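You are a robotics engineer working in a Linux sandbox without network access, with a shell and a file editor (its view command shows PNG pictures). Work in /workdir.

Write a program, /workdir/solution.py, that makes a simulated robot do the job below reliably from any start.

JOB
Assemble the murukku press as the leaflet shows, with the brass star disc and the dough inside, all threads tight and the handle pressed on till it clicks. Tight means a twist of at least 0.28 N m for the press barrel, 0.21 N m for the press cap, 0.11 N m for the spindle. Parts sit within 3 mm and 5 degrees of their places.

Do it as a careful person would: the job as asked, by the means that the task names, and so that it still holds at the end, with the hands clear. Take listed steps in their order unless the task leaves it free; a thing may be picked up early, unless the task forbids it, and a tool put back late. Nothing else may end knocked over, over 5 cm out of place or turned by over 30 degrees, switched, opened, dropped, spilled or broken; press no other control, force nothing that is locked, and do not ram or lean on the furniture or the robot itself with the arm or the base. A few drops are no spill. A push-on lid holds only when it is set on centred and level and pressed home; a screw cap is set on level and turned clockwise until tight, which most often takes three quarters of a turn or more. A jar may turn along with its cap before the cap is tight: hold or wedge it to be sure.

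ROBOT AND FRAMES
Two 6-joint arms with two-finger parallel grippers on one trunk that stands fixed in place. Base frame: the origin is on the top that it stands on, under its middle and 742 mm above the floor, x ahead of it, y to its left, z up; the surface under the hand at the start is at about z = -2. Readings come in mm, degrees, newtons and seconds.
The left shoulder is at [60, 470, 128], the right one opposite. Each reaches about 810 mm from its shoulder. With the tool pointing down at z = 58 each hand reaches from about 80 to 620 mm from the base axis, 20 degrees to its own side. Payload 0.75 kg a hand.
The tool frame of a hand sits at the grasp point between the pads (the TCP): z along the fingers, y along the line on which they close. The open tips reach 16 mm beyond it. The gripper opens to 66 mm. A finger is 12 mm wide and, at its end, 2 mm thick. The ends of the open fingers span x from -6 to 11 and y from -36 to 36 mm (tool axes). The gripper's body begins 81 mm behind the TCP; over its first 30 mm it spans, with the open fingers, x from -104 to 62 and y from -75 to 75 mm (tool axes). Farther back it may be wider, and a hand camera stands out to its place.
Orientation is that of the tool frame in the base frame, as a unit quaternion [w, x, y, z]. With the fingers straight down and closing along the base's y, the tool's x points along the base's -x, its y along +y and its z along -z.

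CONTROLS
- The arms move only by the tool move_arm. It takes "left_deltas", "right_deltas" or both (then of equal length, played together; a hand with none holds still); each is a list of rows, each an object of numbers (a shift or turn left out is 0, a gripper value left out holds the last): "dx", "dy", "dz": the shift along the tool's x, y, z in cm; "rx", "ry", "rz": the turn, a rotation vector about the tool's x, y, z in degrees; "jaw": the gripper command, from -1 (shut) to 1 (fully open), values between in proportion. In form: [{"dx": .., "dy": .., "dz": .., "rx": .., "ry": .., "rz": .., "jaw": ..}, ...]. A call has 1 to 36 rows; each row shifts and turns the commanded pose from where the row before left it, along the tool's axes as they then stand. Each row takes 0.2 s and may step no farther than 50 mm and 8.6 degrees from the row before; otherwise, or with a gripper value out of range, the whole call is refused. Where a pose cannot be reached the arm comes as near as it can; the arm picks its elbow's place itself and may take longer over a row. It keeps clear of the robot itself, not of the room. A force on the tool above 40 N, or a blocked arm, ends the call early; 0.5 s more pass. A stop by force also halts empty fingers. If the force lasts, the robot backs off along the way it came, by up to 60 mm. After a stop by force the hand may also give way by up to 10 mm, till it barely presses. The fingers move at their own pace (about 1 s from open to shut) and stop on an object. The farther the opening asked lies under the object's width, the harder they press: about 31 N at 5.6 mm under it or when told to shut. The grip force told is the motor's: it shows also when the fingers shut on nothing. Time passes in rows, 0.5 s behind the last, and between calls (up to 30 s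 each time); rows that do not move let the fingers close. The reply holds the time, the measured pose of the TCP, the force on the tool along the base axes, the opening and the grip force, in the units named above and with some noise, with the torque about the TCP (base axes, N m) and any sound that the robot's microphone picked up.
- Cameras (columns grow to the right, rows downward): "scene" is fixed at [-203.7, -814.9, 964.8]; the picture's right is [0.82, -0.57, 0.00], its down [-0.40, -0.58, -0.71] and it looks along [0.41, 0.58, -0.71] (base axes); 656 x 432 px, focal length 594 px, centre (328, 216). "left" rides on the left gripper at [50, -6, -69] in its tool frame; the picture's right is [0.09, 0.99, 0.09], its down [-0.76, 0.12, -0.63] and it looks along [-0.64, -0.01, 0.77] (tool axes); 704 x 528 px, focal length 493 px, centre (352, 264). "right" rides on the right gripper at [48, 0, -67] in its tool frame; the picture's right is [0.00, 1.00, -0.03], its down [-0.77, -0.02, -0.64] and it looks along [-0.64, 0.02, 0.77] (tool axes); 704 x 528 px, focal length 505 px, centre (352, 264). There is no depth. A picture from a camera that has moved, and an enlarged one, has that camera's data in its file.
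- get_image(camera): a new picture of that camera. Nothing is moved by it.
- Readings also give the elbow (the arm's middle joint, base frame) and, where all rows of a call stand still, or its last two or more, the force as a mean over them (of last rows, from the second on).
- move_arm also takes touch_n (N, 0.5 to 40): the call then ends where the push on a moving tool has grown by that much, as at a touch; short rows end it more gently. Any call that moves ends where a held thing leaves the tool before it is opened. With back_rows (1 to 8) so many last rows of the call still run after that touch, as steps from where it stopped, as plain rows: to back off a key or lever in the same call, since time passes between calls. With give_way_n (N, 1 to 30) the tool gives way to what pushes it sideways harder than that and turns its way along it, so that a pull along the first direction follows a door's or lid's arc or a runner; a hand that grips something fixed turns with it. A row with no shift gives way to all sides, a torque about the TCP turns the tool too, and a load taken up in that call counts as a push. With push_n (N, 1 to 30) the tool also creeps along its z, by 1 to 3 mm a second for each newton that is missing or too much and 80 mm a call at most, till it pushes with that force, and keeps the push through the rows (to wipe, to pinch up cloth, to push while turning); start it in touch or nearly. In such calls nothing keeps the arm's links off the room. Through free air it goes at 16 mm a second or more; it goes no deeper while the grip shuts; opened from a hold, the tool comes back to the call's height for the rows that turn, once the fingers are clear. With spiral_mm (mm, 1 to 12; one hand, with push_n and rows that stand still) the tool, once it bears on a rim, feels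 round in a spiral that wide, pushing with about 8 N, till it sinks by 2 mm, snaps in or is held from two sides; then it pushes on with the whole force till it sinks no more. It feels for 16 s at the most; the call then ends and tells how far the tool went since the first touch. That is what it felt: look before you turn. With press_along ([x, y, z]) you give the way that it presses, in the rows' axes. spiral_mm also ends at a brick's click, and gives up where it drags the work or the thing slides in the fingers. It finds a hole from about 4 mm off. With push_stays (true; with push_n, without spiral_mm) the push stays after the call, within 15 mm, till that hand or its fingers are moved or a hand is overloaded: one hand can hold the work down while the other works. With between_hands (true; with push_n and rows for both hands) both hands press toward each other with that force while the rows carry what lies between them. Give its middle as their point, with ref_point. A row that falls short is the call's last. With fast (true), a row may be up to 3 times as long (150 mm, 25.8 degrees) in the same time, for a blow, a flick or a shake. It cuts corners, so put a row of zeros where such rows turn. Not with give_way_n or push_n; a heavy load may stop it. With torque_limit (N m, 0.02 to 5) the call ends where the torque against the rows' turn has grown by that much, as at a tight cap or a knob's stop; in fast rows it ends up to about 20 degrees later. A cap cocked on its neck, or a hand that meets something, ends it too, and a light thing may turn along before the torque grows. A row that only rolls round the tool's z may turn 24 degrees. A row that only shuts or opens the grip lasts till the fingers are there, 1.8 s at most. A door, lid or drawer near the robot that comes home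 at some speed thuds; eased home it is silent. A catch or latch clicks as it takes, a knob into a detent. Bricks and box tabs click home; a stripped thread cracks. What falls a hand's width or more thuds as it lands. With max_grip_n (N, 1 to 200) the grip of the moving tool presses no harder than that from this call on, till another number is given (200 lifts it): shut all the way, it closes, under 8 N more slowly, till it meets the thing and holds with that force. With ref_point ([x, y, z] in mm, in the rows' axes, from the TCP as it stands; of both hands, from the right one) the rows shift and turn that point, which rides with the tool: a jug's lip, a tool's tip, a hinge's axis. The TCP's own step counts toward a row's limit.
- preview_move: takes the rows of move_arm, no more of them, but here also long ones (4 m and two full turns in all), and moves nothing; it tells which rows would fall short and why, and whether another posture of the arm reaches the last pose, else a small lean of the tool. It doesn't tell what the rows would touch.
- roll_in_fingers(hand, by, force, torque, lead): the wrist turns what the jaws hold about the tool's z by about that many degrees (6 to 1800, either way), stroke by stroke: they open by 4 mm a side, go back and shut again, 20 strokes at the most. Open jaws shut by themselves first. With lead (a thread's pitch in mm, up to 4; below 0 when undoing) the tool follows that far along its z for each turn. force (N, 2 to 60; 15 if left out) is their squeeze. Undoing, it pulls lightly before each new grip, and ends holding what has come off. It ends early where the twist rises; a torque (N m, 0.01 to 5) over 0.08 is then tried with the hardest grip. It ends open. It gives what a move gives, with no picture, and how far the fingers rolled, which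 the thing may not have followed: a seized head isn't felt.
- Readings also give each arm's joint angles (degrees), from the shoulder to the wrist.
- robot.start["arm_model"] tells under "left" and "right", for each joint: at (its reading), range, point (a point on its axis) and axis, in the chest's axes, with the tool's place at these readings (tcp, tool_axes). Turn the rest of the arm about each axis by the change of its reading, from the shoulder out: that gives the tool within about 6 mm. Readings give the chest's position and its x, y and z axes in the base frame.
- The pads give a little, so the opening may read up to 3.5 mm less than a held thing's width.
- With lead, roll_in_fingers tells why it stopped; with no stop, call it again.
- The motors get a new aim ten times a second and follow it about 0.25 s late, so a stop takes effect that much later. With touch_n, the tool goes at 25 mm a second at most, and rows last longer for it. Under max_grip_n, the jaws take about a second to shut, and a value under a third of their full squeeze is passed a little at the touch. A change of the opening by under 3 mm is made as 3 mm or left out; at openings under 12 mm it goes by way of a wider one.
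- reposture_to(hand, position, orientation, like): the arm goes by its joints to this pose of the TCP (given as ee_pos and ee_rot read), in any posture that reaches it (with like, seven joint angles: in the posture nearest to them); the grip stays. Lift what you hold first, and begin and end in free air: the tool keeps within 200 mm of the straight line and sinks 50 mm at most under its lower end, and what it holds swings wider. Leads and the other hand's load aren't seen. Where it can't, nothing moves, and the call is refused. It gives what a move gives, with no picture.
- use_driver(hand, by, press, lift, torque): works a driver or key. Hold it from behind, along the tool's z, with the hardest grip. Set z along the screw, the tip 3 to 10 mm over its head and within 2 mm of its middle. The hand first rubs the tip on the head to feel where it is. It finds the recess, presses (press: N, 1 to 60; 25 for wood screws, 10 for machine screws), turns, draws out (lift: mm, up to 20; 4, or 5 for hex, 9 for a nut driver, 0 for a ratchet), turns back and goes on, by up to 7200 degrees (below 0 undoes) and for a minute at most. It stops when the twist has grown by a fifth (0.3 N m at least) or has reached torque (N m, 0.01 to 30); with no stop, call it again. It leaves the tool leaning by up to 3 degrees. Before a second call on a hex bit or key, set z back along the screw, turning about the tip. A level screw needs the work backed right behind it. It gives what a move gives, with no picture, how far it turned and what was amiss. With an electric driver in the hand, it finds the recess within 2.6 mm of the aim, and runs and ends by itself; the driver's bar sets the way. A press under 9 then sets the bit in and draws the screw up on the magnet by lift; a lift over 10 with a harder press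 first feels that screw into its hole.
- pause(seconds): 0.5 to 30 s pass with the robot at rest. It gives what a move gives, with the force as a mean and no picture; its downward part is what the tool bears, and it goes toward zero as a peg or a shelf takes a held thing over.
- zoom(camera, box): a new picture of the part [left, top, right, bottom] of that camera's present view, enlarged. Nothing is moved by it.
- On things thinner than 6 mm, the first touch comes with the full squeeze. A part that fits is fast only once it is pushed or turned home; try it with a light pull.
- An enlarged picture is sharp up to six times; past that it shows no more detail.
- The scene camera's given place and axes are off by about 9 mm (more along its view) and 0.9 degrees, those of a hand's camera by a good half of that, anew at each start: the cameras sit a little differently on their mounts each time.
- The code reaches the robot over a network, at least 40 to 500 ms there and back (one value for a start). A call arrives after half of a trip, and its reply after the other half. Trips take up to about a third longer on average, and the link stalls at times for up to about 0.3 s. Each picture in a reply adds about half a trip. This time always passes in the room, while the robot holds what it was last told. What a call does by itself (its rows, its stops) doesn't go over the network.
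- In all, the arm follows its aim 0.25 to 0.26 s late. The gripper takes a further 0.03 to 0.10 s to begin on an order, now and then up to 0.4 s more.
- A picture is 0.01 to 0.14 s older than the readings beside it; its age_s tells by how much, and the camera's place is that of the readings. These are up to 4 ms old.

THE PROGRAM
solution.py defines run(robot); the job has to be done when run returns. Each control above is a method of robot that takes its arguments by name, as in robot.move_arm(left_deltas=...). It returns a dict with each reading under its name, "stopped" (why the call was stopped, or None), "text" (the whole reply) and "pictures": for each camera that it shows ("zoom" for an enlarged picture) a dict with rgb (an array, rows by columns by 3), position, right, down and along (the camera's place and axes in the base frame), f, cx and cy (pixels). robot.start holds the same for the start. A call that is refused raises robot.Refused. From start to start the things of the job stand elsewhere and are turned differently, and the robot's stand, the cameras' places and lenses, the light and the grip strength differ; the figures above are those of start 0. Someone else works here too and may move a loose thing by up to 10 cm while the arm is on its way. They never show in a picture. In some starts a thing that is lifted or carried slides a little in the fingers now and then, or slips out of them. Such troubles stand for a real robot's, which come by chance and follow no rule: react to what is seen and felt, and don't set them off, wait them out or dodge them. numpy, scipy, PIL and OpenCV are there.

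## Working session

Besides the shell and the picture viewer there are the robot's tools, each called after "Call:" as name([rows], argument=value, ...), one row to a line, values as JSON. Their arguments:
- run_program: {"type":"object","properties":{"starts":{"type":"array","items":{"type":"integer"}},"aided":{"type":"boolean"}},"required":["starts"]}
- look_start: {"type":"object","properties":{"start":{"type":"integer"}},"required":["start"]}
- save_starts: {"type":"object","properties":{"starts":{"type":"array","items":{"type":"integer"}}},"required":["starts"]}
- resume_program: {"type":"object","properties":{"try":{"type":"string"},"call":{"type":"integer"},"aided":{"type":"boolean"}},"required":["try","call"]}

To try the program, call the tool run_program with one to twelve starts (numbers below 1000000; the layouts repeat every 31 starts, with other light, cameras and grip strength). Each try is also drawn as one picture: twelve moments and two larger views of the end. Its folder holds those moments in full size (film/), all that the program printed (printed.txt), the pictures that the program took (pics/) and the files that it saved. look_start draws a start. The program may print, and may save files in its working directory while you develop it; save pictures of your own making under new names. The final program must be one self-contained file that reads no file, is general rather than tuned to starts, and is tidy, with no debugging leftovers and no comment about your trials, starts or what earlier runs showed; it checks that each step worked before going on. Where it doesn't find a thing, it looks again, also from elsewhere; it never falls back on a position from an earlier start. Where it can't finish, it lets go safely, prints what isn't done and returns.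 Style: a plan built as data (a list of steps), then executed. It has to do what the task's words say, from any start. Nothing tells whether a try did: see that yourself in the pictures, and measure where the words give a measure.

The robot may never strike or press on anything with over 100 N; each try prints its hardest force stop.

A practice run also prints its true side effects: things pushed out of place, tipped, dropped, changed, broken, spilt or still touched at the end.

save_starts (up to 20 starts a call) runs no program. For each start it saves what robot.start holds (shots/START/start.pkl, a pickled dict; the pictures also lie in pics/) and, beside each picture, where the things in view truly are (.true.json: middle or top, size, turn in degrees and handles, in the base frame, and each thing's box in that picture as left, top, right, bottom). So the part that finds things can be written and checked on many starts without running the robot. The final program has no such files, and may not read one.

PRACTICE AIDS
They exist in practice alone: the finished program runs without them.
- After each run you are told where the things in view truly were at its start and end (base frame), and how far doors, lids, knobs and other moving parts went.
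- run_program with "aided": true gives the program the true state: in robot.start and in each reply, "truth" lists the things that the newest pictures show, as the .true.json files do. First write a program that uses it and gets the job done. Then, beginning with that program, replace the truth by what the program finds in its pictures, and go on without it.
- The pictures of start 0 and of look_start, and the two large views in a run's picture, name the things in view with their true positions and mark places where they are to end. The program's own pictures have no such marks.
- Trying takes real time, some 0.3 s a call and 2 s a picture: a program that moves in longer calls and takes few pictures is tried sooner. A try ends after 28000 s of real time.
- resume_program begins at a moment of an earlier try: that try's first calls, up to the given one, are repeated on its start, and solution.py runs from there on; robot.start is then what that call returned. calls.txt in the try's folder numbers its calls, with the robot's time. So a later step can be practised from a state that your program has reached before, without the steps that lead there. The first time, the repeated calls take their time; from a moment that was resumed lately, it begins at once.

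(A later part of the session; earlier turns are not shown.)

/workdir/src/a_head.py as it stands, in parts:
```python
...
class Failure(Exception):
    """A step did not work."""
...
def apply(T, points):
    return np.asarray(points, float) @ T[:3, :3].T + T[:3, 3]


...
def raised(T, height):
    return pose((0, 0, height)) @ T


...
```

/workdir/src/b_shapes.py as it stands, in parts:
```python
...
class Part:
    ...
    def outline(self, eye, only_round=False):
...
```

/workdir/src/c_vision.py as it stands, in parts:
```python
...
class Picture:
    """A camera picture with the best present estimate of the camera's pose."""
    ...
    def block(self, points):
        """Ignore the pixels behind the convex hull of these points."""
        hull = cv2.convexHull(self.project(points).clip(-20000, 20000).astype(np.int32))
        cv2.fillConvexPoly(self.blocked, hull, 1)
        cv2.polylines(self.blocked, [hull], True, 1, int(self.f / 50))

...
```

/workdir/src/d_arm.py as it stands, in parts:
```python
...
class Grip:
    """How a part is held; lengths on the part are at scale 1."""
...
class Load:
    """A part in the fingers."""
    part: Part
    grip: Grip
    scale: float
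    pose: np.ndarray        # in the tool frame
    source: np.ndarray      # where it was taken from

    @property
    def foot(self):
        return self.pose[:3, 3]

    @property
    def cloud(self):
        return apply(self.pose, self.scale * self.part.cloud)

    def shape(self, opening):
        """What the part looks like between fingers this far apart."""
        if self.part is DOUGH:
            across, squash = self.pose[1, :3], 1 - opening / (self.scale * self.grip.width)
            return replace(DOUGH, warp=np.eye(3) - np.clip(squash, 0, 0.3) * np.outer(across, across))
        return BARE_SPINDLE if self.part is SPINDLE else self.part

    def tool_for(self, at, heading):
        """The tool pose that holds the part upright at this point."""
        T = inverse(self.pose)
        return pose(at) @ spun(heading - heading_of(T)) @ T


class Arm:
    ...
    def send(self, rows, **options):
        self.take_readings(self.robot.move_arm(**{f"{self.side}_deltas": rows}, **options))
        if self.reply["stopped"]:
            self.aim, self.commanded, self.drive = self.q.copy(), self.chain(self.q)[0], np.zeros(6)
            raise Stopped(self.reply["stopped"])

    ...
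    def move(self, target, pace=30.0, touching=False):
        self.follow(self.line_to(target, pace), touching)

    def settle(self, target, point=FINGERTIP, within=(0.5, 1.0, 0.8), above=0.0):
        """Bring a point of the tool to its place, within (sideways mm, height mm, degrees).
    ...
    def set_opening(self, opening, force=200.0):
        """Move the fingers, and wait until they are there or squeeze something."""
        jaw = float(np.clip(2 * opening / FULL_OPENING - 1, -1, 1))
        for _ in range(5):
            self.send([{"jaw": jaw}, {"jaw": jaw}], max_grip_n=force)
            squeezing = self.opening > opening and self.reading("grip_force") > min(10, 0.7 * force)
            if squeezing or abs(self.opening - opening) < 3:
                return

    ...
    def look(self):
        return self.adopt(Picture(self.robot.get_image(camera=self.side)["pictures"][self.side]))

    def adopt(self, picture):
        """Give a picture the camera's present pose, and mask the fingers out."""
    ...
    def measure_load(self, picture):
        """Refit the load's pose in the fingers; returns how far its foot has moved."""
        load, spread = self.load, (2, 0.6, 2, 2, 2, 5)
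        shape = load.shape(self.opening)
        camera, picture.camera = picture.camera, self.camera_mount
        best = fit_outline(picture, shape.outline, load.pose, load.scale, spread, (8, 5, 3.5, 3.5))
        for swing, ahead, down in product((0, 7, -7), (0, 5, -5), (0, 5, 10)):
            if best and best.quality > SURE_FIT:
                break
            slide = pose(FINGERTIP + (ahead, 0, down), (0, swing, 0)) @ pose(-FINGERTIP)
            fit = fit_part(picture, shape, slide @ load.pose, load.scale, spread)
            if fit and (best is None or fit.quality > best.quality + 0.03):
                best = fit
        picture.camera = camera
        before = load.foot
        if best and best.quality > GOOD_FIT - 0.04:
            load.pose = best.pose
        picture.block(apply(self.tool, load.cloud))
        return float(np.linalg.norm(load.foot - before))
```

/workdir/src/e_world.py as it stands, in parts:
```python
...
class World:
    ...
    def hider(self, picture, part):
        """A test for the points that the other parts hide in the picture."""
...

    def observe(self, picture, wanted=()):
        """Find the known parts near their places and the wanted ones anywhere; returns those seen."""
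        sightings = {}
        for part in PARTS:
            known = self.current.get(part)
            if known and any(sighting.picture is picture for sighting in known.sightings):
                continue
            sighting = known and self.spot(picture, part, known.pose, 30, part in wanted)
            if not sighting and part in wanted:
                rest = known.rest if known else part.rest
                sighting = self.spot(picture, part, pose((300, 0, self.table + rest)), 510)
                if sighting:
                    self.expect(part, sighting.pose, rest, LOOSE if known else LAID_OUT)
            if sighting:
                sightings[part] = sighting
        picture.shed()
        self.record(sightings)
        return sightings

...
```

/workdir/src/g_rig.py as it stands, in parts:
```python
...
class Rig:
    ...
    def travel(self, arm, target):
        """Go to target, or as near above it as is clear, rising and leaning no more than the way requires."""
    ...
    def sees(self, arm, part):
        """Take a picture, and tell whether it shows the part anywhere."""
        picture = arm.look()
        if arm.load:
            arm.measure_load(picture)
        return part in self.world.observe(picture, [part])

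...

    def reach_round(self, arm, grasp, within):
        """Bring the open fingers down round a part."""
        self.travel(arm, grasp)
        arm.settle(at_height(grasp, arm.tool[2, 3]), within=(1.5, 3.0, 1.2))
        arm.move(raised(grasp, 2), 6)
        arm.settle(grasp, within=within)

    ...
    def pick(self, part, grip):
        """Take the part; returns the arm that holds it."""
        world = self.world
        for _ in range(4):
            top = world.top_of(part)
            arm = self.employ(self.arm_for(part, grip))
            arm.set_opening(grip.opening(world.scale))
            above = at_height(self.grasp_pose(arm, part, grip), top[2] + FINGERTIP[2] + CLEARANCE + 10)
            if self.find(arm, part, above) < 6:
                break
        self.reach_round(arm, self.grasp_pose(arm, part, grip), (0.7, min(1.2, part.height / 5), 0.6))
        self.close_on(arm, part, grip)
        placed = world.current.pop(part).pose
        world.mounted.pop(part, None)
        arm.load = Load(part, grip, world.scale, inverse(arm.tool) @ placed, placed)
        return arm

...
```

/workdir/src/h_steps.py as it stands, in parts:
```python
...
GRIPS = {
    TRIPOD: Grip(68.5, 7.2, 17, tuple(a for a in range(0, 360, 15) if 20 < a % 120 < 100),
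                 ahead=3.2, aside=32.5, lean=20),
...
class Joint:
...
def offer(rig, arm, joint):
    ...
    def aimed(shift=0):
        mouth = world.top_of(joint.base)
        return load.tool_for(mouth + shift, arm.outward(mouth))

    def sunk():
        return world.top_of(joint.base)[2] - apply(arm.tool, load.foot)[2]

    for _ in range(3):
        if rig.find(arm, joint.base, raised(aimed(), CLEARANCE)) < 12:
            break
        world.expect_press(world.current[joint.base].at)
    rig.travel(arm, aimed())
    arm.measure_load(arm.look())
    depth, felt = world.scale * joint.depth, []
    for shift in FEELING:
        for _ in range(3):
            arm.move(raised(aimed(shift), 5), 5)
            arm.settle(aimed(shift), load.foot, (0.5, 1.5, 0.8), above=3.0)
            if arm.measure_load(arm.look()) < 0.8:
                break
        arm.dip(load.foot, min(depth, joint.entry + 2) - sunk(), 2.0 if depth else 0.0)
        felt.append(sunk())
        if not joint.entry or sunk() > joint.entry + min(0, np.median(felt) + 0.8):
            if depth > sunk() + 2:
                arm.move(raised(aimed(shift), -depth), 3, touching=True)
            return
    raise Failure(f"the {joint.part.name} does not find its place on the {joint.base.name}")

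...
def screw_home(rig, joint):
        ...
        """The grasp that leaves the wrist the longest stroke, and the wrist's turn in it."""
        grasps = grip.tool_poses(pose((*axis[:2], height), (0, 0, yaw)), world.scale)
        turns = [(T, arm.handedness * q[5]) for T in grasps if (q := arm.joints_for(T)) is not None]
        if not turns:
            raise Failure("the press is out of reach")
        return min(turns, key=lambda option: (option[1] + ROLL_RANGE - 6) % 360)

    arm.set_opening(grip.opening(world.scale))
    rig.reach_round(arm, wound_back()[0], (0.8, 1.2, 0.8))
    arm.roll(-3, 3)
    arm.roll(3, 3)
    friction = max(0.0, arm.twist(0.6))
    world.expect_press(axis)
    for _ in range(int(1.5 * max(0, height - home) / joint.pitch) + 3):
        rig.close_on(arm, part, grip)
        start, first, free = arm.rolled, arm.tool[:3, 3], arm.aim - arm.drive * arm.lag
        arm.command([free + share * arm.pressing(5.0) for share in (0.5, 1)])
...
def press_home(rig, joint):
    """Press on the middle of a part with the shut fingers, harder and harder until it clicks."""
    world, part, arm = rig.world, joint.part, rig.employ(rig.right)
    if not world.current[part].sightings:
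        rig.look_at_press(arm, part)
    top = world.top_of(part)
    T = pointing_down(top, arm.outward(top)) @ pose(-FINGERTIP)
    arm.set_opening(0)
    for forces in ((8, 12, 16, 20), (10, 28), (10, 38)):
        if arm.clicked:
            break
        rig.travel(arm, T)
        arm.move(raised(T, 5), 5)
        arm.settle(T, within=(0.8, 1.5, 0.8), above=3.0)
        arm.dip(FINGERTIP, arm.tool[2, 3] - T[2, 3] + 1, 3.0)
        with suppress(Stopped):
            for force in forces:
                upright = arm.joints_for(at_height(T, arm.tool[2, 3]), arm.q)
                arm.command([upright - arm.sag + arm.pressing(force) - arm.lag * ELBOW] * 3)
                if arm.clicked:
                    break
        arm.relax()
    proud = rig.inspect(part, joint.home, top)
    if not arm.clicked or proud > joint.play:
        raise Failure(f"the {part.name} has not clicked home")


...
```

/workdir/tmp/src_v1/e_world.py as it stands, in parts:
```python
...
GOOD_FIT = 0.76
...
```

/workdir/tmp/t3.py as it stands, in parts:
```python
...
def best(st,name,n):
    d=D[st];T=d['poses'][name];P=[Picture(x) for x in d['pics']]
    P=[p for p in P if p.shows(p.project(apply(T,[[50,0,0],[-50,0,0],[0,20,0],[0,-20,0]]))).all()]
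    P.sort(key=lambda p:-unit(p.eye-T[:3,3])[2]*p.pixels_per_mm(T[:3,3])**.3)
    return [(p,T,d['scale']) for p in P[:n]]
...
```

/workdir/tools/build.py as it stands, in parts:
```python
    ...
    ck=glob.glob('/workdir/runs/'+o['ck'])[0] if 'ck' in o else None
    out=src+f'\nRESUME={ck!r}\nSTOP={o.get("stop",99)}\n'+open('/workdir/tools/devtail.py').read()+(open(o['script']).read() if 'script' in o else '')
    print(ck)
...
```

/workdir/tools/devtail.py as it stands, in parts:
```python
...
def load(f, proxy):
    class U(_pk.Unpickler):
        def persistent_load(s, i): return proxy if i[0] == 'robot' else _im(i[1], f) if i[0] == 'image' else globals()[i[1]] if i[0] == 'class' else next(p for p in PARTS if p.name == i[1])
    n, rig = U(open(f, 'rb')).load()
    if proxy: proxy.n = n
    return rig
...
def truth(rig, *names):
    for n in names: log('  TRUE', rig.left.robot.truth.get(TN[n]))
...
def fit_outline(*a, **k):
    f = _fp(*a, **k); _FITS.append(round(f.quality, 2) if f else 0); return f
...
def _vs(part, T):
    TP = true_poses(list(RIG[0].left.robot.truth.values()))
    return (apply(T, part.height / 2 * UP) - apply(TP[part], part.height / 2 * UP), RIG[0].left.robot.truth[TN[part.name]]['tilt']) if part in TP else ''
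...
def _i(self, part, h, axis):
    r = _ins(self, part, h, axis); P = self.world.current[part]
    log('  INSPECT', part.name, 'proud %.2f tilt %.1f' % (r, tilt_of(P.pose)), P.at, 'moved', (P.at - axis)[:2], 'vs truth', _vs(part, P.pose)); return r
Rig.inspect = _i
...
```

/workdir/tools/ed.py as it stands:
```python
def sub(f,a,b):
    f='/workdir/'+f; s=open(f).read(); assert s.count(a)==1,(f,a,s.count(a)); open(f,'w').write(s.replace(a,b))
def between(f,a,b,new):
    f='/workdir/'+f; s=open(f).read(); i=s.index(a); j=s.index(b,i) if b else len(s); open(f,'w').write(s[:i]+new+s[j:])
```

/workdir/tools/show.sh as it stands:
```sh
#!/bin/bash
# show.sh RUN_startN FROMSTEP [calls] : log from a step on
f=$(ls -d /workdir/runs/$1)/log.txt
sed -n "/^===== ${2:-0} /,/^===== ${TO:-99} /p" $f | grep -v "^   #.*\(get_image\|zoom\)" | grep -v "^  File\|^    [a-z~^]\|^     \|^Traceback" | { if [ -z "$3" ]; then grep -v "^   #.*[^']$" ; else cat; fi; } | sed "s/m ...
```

Call:
run_program(starts=[2,0,20,4], aided=true)

```text
start 2: the program ran to its end; ended at 442 s after 225 calls; force stops 0; side effects: none; picture: runs/035_start2/film.png
truly, at the start (base frame, mm): press tripod middle [351.0, -43.0, 29.0], turned -161.0 degrees; star disc middle [242.0, 211.0, 5.0], turned 101.0 degrees; dough roll middle [367.0, 288.0, 24.0], turned 29.0 degrees; piston middle [285.0, -291.0, 7.0], turned 103.0 degrees; press barrel middle [366.0, 183.0, 37.0], turned -47.0 degrees; press cap middle [419.0, -227.0, 9.0], turned 124.0 degrees; spindle middle [458.0, -344.0, 44.0], turned -40.0 degrees; wooden handle middle [320.0, -383.0, 4.0], turned -164.0 degrees; disc tray middle [315.0, 259.0, -2.0], turned -93.0 degrees; noodle disc middle [243.0, 313.0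, 5.0], turned -93.0 degrees; murukku press leaflet middle [604.0, 23.0, 124.0], turned -84.0 degrees; spindle tray middle [373.0, -309.0, 8.0], turned -76.0 degrees
truly, at the end (base frame, mm): press tripod middle [170.0, -93.0, 29.0], turned -121.0 degrees; dough roll middle [367.0, 289.0, 24.0], turned 30.0 degrees; piston middle [285.0, -291.0, 7.0], turned 103.0 degrees; press barrel middle [154.0, -84.0, 101.0], turned -79.0 degrees; press cap middle [419.0, -227.0, 9.0], turned 124.0 degrees; spindle middle [458.0, -344.0, 44.0], turned -40.0 degrees; wooden handle middle [320.0, -383.0, 4.0], turned -164.0 degrees; disc tray middle [315.0, 259.0, -2.0], turned -93.0 degrees; spindle tray middle [373.0, -309.0, 8.0], turned -76.0 degrees; napkin middle [359.0, -570.0, 14.0], its own corners [[359.0, -552.0, -8.0], [357.0, -671.0, 0.0], [395.0, -684.0, -8.0], [426.0, -448.0, -8.0]], 30% lying open
put the dough into the barrel: stopped in row 2 (left hand): the held thing left the tool; the commanded pose is now the measured 
put the dough into the barrel: stopped in row 2 (left hand): the held thing left the tool; the commanded pose is now the measured 
put the dough into the barrel: stopped in row 2 (left hand): the held thing left the tool; the commanded pose is now the measured 
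put the dough into the barrel: stopped in row 2 (left hand): the held thing left the tool; the commanded pose is now the measured 
Not done: put the dough into the barrel

start 0: the program ran to its end; ended at 478 s after 263 calls; force stops 0; side effects: none; picture: runs/035_start0/film.png
truly, at the start (base frame, mm): press tripod middle [327.0, -34.0, 33.0], turned -82.0 degrees; star disc middle [309.0, 179.0, 12.0], turned -117.0 degrees; dough roll middle [423.0, 260.0, 29.0], turned 95.0 degrees; piston middle [220.0, -301.0, 13.0], turned 76.0 degrees; press barrel middle [435.0, 182.0, 41.0], turned 63.0 degrees; press cap middle [393.0, -322.0, 14.0], turned 6.0 degrees; spindle middle [354.0, -408.0, 47.0], turned 29.0 degrees; wooden handle middle [257.0, -385.0, 10.0], turned 164.0 degrees; disc tray middle [380.0, 222.0, 4.0], turned -97.0 degrees; noodle disc middle [316.0, 280.0, 12.0], turned -97.0 degrees; spindle tray middle [303.0, -367.0, 13.0], turned -97.0 degrees; murukku press leaflet middle [626.0, -109.0, 130.0], turned -94.0 degrees
truly, at the end (base frame, mm): press tripod middle [182.0, -83.0, 33.0], turned -101.0 degrees; dough roll middle [426.0, 260.0, 29.0], turned 96.0 degrees; piston middle [220.0, -301.0, 13.0], turned 76.0 degrees; press barrel middle [165.0, -80.0, 101.0], turned -171.0 degrees; press cap middle [393.0, -322.0, 14.0], turned 6.0 degrees; spindle middle [354.0, -408.0, 47.0], turned 29.0 degrees; wooden handle middle [257.0, -385.0, 10.0], turned 164.0 degrees; noodle disc middle [318.0, 281.0, 12.0], turned -97.0 degrees; spindle tray middle [303.0, -367.0, 13.0], turned -97.0 degrees; disc tray middle [382.0, 223.0, 4.0], turned -97.0 degrees; napkin middle [293.0, -615.0, 21.0], its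 own corners [[296.0, -596.0, -2.0], [274.0, -713.0, 6.0], [309.0, -733.0, -2.0], [380.0, -505.0, -2.0]], 30% lying open
stand the tripod within reach: the fingers have missed the tripod
put the dough into the barrel: stopped in row 2 (left hand): the held thing left the tool; the commanded pose is now the measured 
put the dough into the barrel: stopped in row 2 (left hand): the held thing left the tool; the commanded pose is now the measured 
put the dough into the barrel: stopped in row 2 (left hand): the held thing left the tool; the commanded pose is now the measured 
put the dough into the barrel: stopped in row 2 (left hand): the held thing left the tool; the commanded pose is now the measured 
Not done: put the dough into the barrel

start 20: the program ran to its end; ended at 426 s after 239 calls; force stops 0; side effects: none; picture: runs/035_start20/film.png
truly, at the start (base frame, mm): press tripod middle [397.0, -37.0, 37.0], turned -170.0 degrees; star disc middle [260.0, 241.0, 12.0], turned 95.0 degrees; dough roll middle [413.0, 295.0, 31.0], turned -8.0 degrees; piston middle [274.0, -228.0, 14.0], turned 169.0 degrees; press barrel middle [399.0, 195.0, 45.0], turned -12.0 degrees; press cap middle [426.0, -241.0, 16.0], turned -83.0 degrees; spindle middle [426.0, -328.0, 51.0], turned 135.0 degrees; wooden handle middle [281.0, -333.0, 11.0], turned 161.0 degrees; spindle tray middle [345.0, -277.0, 15.0], turned -98.0 degrees; disc tray middle [334.0, 280.0, 4.0], turned -98.0 degrees; noodle disc middle [271.0, 339.0, 12.0], turned -98.0 degrees; murukku press leaflet middle [616.0, -4.0, 131.0], turned -89.0 degrees
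truly, at the end (base frame, mm): press tripod middle [175.0, -81.0, 37.0], turned -99.0 degrees; dough roll middle [413.0, 295.0, 31.0], turned -8.0 degrees; piston middle [274.0, -228.0, 14.0], turned 169.0 degrees; press barrel middle [157.0, -78.0, 110.0], turned -59.0 degrees; press cap middle [426.0, -241.0, 16.0], turned -83.0 degrees; spindle middle [426.0, -328.0, 51.0], turned 135.0 degrees; wooden handle middle [281.0, -333.0, 11.0], turned 161.0 degrees; noodle disc middle [271.0, 339.0, 12.0], turned -98.0 degrees; disc tray middle [334.0, 280.0, 4.0], turned -98.0 degrees; spindle tray middle [345.0, -277.0, 15.0], turned -98.0 degrees; napkin middle [328.0, -578.0, 21.0], its own corners [[328.0, -559.0, -1.0], [318.0, -678.0, 6.0], [354.0, -693.0, -1.0], [403.0, -461.0, -1.0]], 30% lying open
put the dough into the barrel: stopped in row 2 (left hand): the held thing left the tool; the commanded pose is now the measured 
put the dough into the barrel: stopped in row 2 (left hand): the held thing left the tool; the commanded pose is now the measured 
put the dough into the barrel: stopped in row 2 (left hand): the held thing left the tool; the commanded pose is now the measured 
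put the dough into the barrel: stopped in row 2 (left hand): the held thing left the tool; the commanded pose is now the measured 
Not done: put the dough into the barrel

start 4: the program ran to its end; ended at 566 s after 260 calls; force stops 0; side effects: none; picture: runs/035_start4/film.png
truly, at the start (base frame, mm): press tripod middle [414.0, 16.0, 39.0], turned 159.0 degrees; star disc middle [295.0, 317.0, 10.0], turned -117.0 degrees; dough roll middle [438.0, 355.0, 32.0], turned -128.0 degrees; piston middle [220.0, -182.0, 15.0], turned -51.0 degrees; press barrel middle [425.0, 256.0, 47.0], turned -96.0 degrees; press cap middle [406.0, -185.0, 16.0], turned -42.0 degrees; spindle middle [368.0, -309.0, 54.0], turned -69.0 degrees; wooden handle middle [255.0, -295.0, 11.0], turned 153.0 degrees; spindle tray middle [321.0, -241.0, 16.0], turned -96.0 degrees; disc tray middle [379.0, 348.0, 3.0], turned -107.0 degrees; noodle disc middle [328.0, 418.0, 10.0], turned -107.0 degrees; murukku press leaflet middle [633.0, 139.0, 130.0], turned -94.0 degrees
truly, at the end (base frame, mm): press tripod middle [123.0, -100.0, 39.0], turned 142.0 degrees; dough roll middle [440.0, 356.0, 32.0], turned -125.0 degrees; piston middle [220.0, -182.0, 15.0], turned -51.0 degrees; press barrel middle [135.0, -85.0, 117.0], turned -178.0 degrees; press cap middle [406.0, -185.0, 16.0], turned -42.0 degrees; spindle middle [368.0, -309.0, 54.0], turned -69.0 degrees; wooden handle middle [255.0, -295.0, 11.0], turned 153.0 degrees; noodle disc middle [328.0, 418.0, 10.0], turned -107.0 degrees; disc tray middle [379.0, 348.0, 3.0], turned -107.0 degrees; spindle tray middle [321.0, -241.0, 16.0], turned -96.0 degrees; napkin middle [294.0, -513.0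, 20.0], its own corners [[296.0, -494.0, -2.0], [276.0, -612.0, 6.0], [311.0, -630.0, -2.0], [378.0, -402.0, -2.0]], 30% lying open; murukku press leaflet middle [633.0, 139.0, 130.0], turned -94.0 degrees
stand the tripod within reach: the fingers have missed the tripod
put the dough into the barrel: stopped in row 2 (left hand): the held thing left the tool; the commanded pose is now the measured 
put the dough into the barrel: stopped in row 2 (left hand): the held thing left the tool; the commanded pose is now the measured 
put the dough into the barrel: stopped in row 2 (left hand): the held thing left the tool; the commanded pose is now the measured 
put the dough into the barrel: stopped in row 2 (left hand): the held thing left the tool; the commanded pose is now the measured 
Not done: put the dough into the barrel
```

```bash
cd /workdir && W=190 tools/show.sh 035_start2 5 c | sed -n '/max_grip_n.: 4/,$p' | head -9; for s in 0 4; do W=170 TO=2 tools/show.sh 035_start$s 1 c | head -16; done; W=250 TO=5 tools/show.sh 035_start2 3 | grep "DIP\|STROKE\|INSP"
```

```text
 #195 t388 mv 2, 'max_grip_n': 4.0} p[365.1, 297.5, 54.2] F[1.0, .7, .7] M[0.05, .43, -.07] o39.4 g1.1 STOP:stopped in row 2 (left hand): the held thing left the tool; the commanded pose is 
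!! put the dough into the barrel: stopped in row 2 (left hand): the held thing left the tool; the commanded pose is now the measured one
 #196 t390 mv 2} p[365.2, 297.6, 54.2] F[-1.7, -.6, .7] M[0.17, .13, -.03] o39.4 g2.1 
 #197 t391 mv 2, 'max_grip_n': 200.0} p[365.4, 298.0, 54.2] F[-3.8, 1.0, -1.9] M[-.1, -.14, .06] o54.5 g0.0 
 #198 t394 mv 10} p[314.6, 329.4, 94.7] F[11.6, -6.8, -2.1] M[-.03, -.29, .02] o54.5 g0.1 
 seen dough:0.91/1.0 | cost 185.9 s .985 table -8.1 new [] .3s
 #200 t397 mv 7} p[364.5, 295.4, 85.3] F[-9.2, 6.6, -.3] M[0.03, .14, .01] o54.5 g0.0 
 settled 0 calls, miss [1.4 -.49 .01 -.22 -.08 .37]
 #201 t399 mv 8} p[364.9, 296.9, 56.6] F[1.5, .6, 7.1] M[0.08, .25, .04] o54.5 g0.0 
===== 1 stand the tripod within reach
 #30 t90 mv 2, 'max_grip_n': 200.0} p[303.9, -125.2, 162.1] F[10.5, 12.7, 1.1] M[-.28, .11, .05] o23.5 g0.1 
 #31 t93 mv 11} p[288.0, -77.7, 137.7] F[10.5, 14.9, .9] M[-.33, .33, .01] o23.5 g0.1 
 seen tripod:0.88/1.0 barrel:0.86/1.0 dough:0.92/0.8 | cost 179.2 s .924 table -1.8 new [] .6s
 #33 t97 mv 10} p[282.1, -27.0, 98.2] F[-7.5, -15.7, -1.9] M[0.42, -.11, -.01] o23.5 g0.0 
 settled 0 calls, miss [0.48 . -.01 -.14 .32 -.42]
 #34 t99 mv 6} p[281.2, -28.5, 77.7] F[2.2, 2.1, 6.9] M[-.46, .14, .06] o23.5 g0.1 
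 #35 t100 mv 2} p[283.0, -25.1, 79.0] F[-6.8, -15.1, -1.5] M[0.41, -.11, -.03] o23.5 g0.0 
 #36 t101 mv 2} p[282.4, -26.2, 76.8] F[4.0, 6.0, 5.7] M[-.38, .26, .0] o23.5 g0.0 
 #37 t102 mv 2} p[281.3, -27.7, 75.7] F[9.0, 14.8, -2.9] M[-.28, .13, .0] o23.6 g0.9 
 settled 3 calls, miss [-.39 -.61 -.98 -.37 .07 .15]
 MOVED press tripod [327.0, -34.0, 33.0] [323.0, -33.0, 33.0] 0
 #38 t103 mv 2, 'max_grip_n': 200.0} p[281.6, -27.8, 75.9] F[6.7, 10.6, .8] M[-.14, -.14, .05] o13.8 g31.2 
!! stand the tripod within reach: the fingers have missed the tripod
 #39 t104 mv 2} p[281.4, -27.7, 75.9] F[3.3, 6.4, 1.1] M[-.18, .06, .09] o13.6 g31.4 
 #40 t106 mv 2, 'max_grip_n': 200.0} p[281.7, -27.8, 75.9] F[1.5, 3.4, 1.0] M[-.12, .16, -.03] o23.6 g0.2 
===== 1 stand the tripod within reach
 #30 t96 mv 17} p[238.7, -347.6, 209.3] F[5.3, 5.7, -1.0] M[0.29, -.2, .02] o66.0 g0.1 
 #31 t98 mv 2, 'max_grip_n': 200.0} p[240.4, 332.6, 211.0] F[6.6, -5.4, 3.1] M[-.03, .07, .0] o24.8 g0.1 
 #32 t103 mv 21} p[396.5, 74.9, 154.2] F[-11.8, 13.3, -3.2] M[0.25, .19, -.01] o24.8 g0.1 
 seen tripod:0.89/1.0 | cost 94.6 s 1.066 table -1.3 new [] .5s
 MOVED press tripod [414.0, 16.0, 39.0] [330.0, 12.0, 39.0] 0
 #34 t107 mv 10} p[444.6, 52.9, 116.5] F[-16.0, 15.7, -4.3] M[-.25, -.39, .03] o24.8 g0.1 
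 #35 t108 mv 2} p[446.0, 54.0, 116.7] F[8.2, -9.2, 1.8] M[-.01, -.1, .01] o24.8 g0.1 
 settled 1 calls, miss [1.03 -.78 .13 -.13 .42 -.12]
 #36 t111 mv 6} p[446.3, 54.5, 95.7] F[2.9, -1.7, 6.5] M[0.36, .35, -.01] o24.8 g0.0 
 #37 t112 mv 2} p[445.4, 53.8, 93.7] F[4.4, -3.6, 6.8] M[0.32, .39, .01] o24.8 g0.2 
 #38 t113 mv 2} p[444.4, 54.1, 91.0] F[0.8, -1.7, 5.5] M[0.06, .18, .05] o24.8 g0.1 
 #39 t114 mv 2} p[444.5, 54.2, 91.0] F[0.0, -.9, 3.5] M[-.21, -.08, .05] o24.8 g0.0 
 #40 t116 mv 2} p[444.5, 54.2, 90.9] F[0.0, .0, 2.9] M[-.21, -.11, .06] o24.8 g0.0 
 #41 t117 mv 2} p[445.4, 55.2, 90.8] F[0.6, -1.5, 4.1] M[-.15, -.08, .06] o24.8 g0.0 
 settled 5 calls, miss [0.44 .36 -.18 .01 .01 -.16]
 DIP 5.4 [0.01 1.05 -4.86]
 INSPECT barrel proud .59 tilt .4 [158.96 -78.39 66.27] moved [-.5 -.72] vs truth (([3.22, 1.81, 1.27]), 0)
 STROKE False -150..157 [158.27 -79.1 142.97] [0.51 -4.48 -2.62] 54.5 m.03 .11 .03 .04 .10 .08 .09 .08 .07 .05 .04 .14
 STROKE False -158..149 [158.89 -81.21 141.81] [-.48 .08 -2.11] 54.2 .06 .03 .07 .08 .09 .12 .09 .13 .07 .04 .07
 STROKE False -150..157 [159.11 -81.36 139.63] [-.19 -.49 -2.81] 54.8 .08 .06 .05 .13 .12 .11 .09 .09 .06 .06 .08
 STROKE True -158..15 [159.71 -80.61 140.42] [-2.15 -2.4 -5.1 ] 54.5 .07 .09 .13 .10 .10 .36 .41 m.46
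 INSPECT barrel proud .73 tilt .3 [158.3 -82.11 60.25] moved [-.37 -.34] vs truth (([4.09, 1.99, 1.25]), 0)
```

```bash
cd /workdir && for s in 0 20 4; do W=250 TO=5 tools/show.sh 035_start$s 3 | grep "DIP\|STROKE\|INSP\|MOVED"; done; python - <<'E'
exec(open('tools/ed.py').read())
sub('src/d_arm.py','''            self.send([{"jaw": jaw}, {"jaw": jaw}], max_grip_n=force)
''','''            with suppress(Stopped):
                self.send([{"jaw": jaw}, {"jaw": jaw}], max_grip_n=force)
''')
sub('src/h_steps.py','Grip(68.5, 7.2, 17,','Grip(68.5, 7.2, 11,')
sub('src/e_world.py','''    def observe(self''','''    def misses(self, picture, part):
        """Whether the picture shows the part's place without the part."""
        fit = fit_outline(picture, lambda eye: part.outline(eye, True), self.current[part].pose, self.scale,
                          (2, 2, 2, 1, 1, 1), (12, 8, 5, 3.5), self.hider(picture, part))
        return fit is not None and len(fit.points) > 30 and fit.quality < 0.45

    def observe(self''')
f='src/g_rig.py'
sub(f,'''    def reach_round(self, arm, grasp, within):
        """Bring the open fingers down round a part."""
        self.travel(arm, grasp)
''','''    def hover(self, arm, part, T):
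        """Go above T, and make sure that the part is still there."""
        self.travel(arm, T)
        if self.world.misses(arm.look(), part):
            raise Failure(f"the {part.name} has been moved")

    def reach_round(self, arm, part, grasp, within):
        """Bring the open fingers down round a part."""
        self.hover(arm, part, grasp)
''')
sub(f,'self.reach_round(arm, self.grasp','self.reach_round(arm, part, self.grasp')
sub(f,'''        picture = arm.look()
        if arm.load:
            arm.measure_load(picture)
        return part in self.world.observe(picture, [part])''','''        return part in self.world.observe(arm.look(), [part])''')
f='src/h_steps.py'
sub(f,'rig.reach_round(arm, wound','rig.reach_round(arm, part, wound')
sub(f,'''    rig.travel(arm, aimed())
    arm.measure_load(arm.look())
''','''    rig.hover(arm, joint.base, aimed())
''')
sub(f,'''            arm.move(raised(aimed(shift), 5), 5)
            arm.settle(aimed(shift), load.foot, (0.5, 1.5, 0.8), above=3.0)
            if arm.measure_load(arm.look()) < 0.8:
''','''            foot = load.foot
            arm.move(raised(aimed(shift), 5), 5)
            arm.settle(aimed(shift), foot, (0.5, 1.5, 0.8), above=3.0)
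            arm.look()
            if np.linalg.norm(load.foot - foot) < 0.8:
''')
sub(f,'''        rig.travel(arm, T)
        arm.move(raised(T, 5), 5)''','''        rig.hover(arm, part, T)
        arm.move(raised(T, 5), 5)''')
f='src/d_arm.py'
sub(f,'''        return self.adopt(Picture(self.robot.get_image(camera=self.side)["pictures"][self.side]))
''','''        """A new picture, in which the load is measured and masked out."""
        picture = self.adopt(Picture(self.robot.get_image(camera=self.side)["pictures"][self.side]))
        if self.load:
            self.measure_load(picture)
            picture.block(apply(self.tool, self.load.cloud))
        return picture
''')
sub(f,'''in the fingers; returns how far its foot has moved."""''','''in the fingers."""''')
between(f,'        before = load.foot\n',None,'''        if best and best.quality > GOOD_FIT - 0.04:
            load.pose = best.pose


''')
sub('tools/devtail.py',"'vs truth', _vs(part, P.pose)); return r","'vs truth', _vs(part, P.pose), 'tripod yaw', self.left.robot.truth.get('press tripod', {}).get('yaw')); return r")
E
```

```text
 DIP 5.7 [1.03 -.03 -3.35]
 DIP 4.0 [-.46 -.44 -1.25]
 DIP 4.9 [-.14 .47 -2.22]
 DIP 6.0 [0.09 1.38 -6.27]
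 INSPECT barrel proud -.79 tilt .3 [159.15 -75.58 65.71] moved [0.9 1.25] vs truth (([-3.05, -2.53, -.29]), 0)
 STROKE False -161..147 [158.55 -75.98 136. ] [0.15 -2.22 -1.61] 50.4 m.07 .08 .10 .05 .09 .09 .09 .12 .09 .03 .04 .07
 STROKE False -154..154 [159.54 -77.37 138.3 ] [-.14 -1.05 -1.77] 50.6 .04 .10 .10 .12 .10 .13 .09 .09 .06 .07 .11
 STROKE True -161..145 [161.5 -78.76 136.6 ] [-.03 -1.31 -3.48] 50.4 .05 .09 .14 .07 .07 .13 .12 .09 .07 .10 .47 m.50
 INSPECT barrel proud .35 tilt .1 [162.38 -82.57 61.12] moved [1.11 -3.19] vs truth (([-2.71, -2.59, .12]), 0)
 DIP 4.2 [-.04 .17 -.92]
 DIP 4.1 [0.03 .26 -3.41]
 INSPECT barrel proud .75 tilt .3 [154.9 -77.34 74.22] moved [-.3 -.24] vs truth (([-.1 , -2.6 , 1.22]), 0)
 STROKE False -151..156 [155.91 -75.87 153.51] [0.16 -1.22 -2.57] 54.9 m.06 .09 .10 .06 .10 .09 .07 .09 .10 .11 .09 .08
 STROKE False -159..149 [156.97 -77.62 150.87] [-.65 -.84 -3.07] 54.9 .09 .13 .09 .12 .06 .10 .09 .08 .10 .09 .06
 STROKE False -152..156 [158.38 -78.68 149.03] [-1.61 -.14 -3.2 ] 54.6 .05 .08 .11 .11 .12 .13 .09 .10 .03 .07 .08
 STROKE True -159..13 [157.96 -78.65 147.26] [-1.7 -2.6 -2.11] 54.6 .07 .09 .08 .15 .10 .32 .66 m.72
 INSPECT barrel proud .99 tilt .3 [156.66 -80.56 68.25] moved [-.51 -.54] vs truth (([-.11, -2.66, 1.25]), 0)
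 DIP 4.9 [0.65 .97 -3.95]
 INSPECT barrel proud .51 tilt .5 [133.24 -84.84 78.7 ] moved [1.52 -.44] vs truth (([-.9, 1.8, .7]), 0)
 STROKE False -155..152 [133.77 -84.21 160.03] [-1.4 -.29 -2.59] 59.5 m.02 .07 .07 .09 .10 .14 .13 .06 .10 .12 .09 .06
 STROKE False -163..145 [134.05 -83.77 158.91] [-.69 -1.11 -2.56] 59.5 .08 .09 .14 .04 .10 .10 .12 .06 .09 .04 .08
 STROKE False -155..152 [136.07 -83.72 158.23] [-.46 -.14 -2.91] 58.8 .01 .05 .12 .08 .09 .12 .02 .09 .07 .12 .11
 MOVED press tripod [132.0, -105.0, 39.0] [123.0, -100.0, 39.0] 0
 MOVED star disc [138.0, -88.0, 70.0] [134.0, -86.0, 70.0] 0
 MOVED press barrel [138.0, -87.0, 117.0] [135.0, -85.0, 117.0] 0
 STROKE True -163..30 [137.96 -83.61 156.1 ] [-5.09 -.99 -2.31] 58.8 .09 .08 .02 .10 .18 .19 .77 m.77
 INSPECT barrel proud .76 tilt .4 [134.49 -82.89 72.35] moved [-.78 1.24] vs truth (([-.68, 1.92, 1.35]), 0)
```

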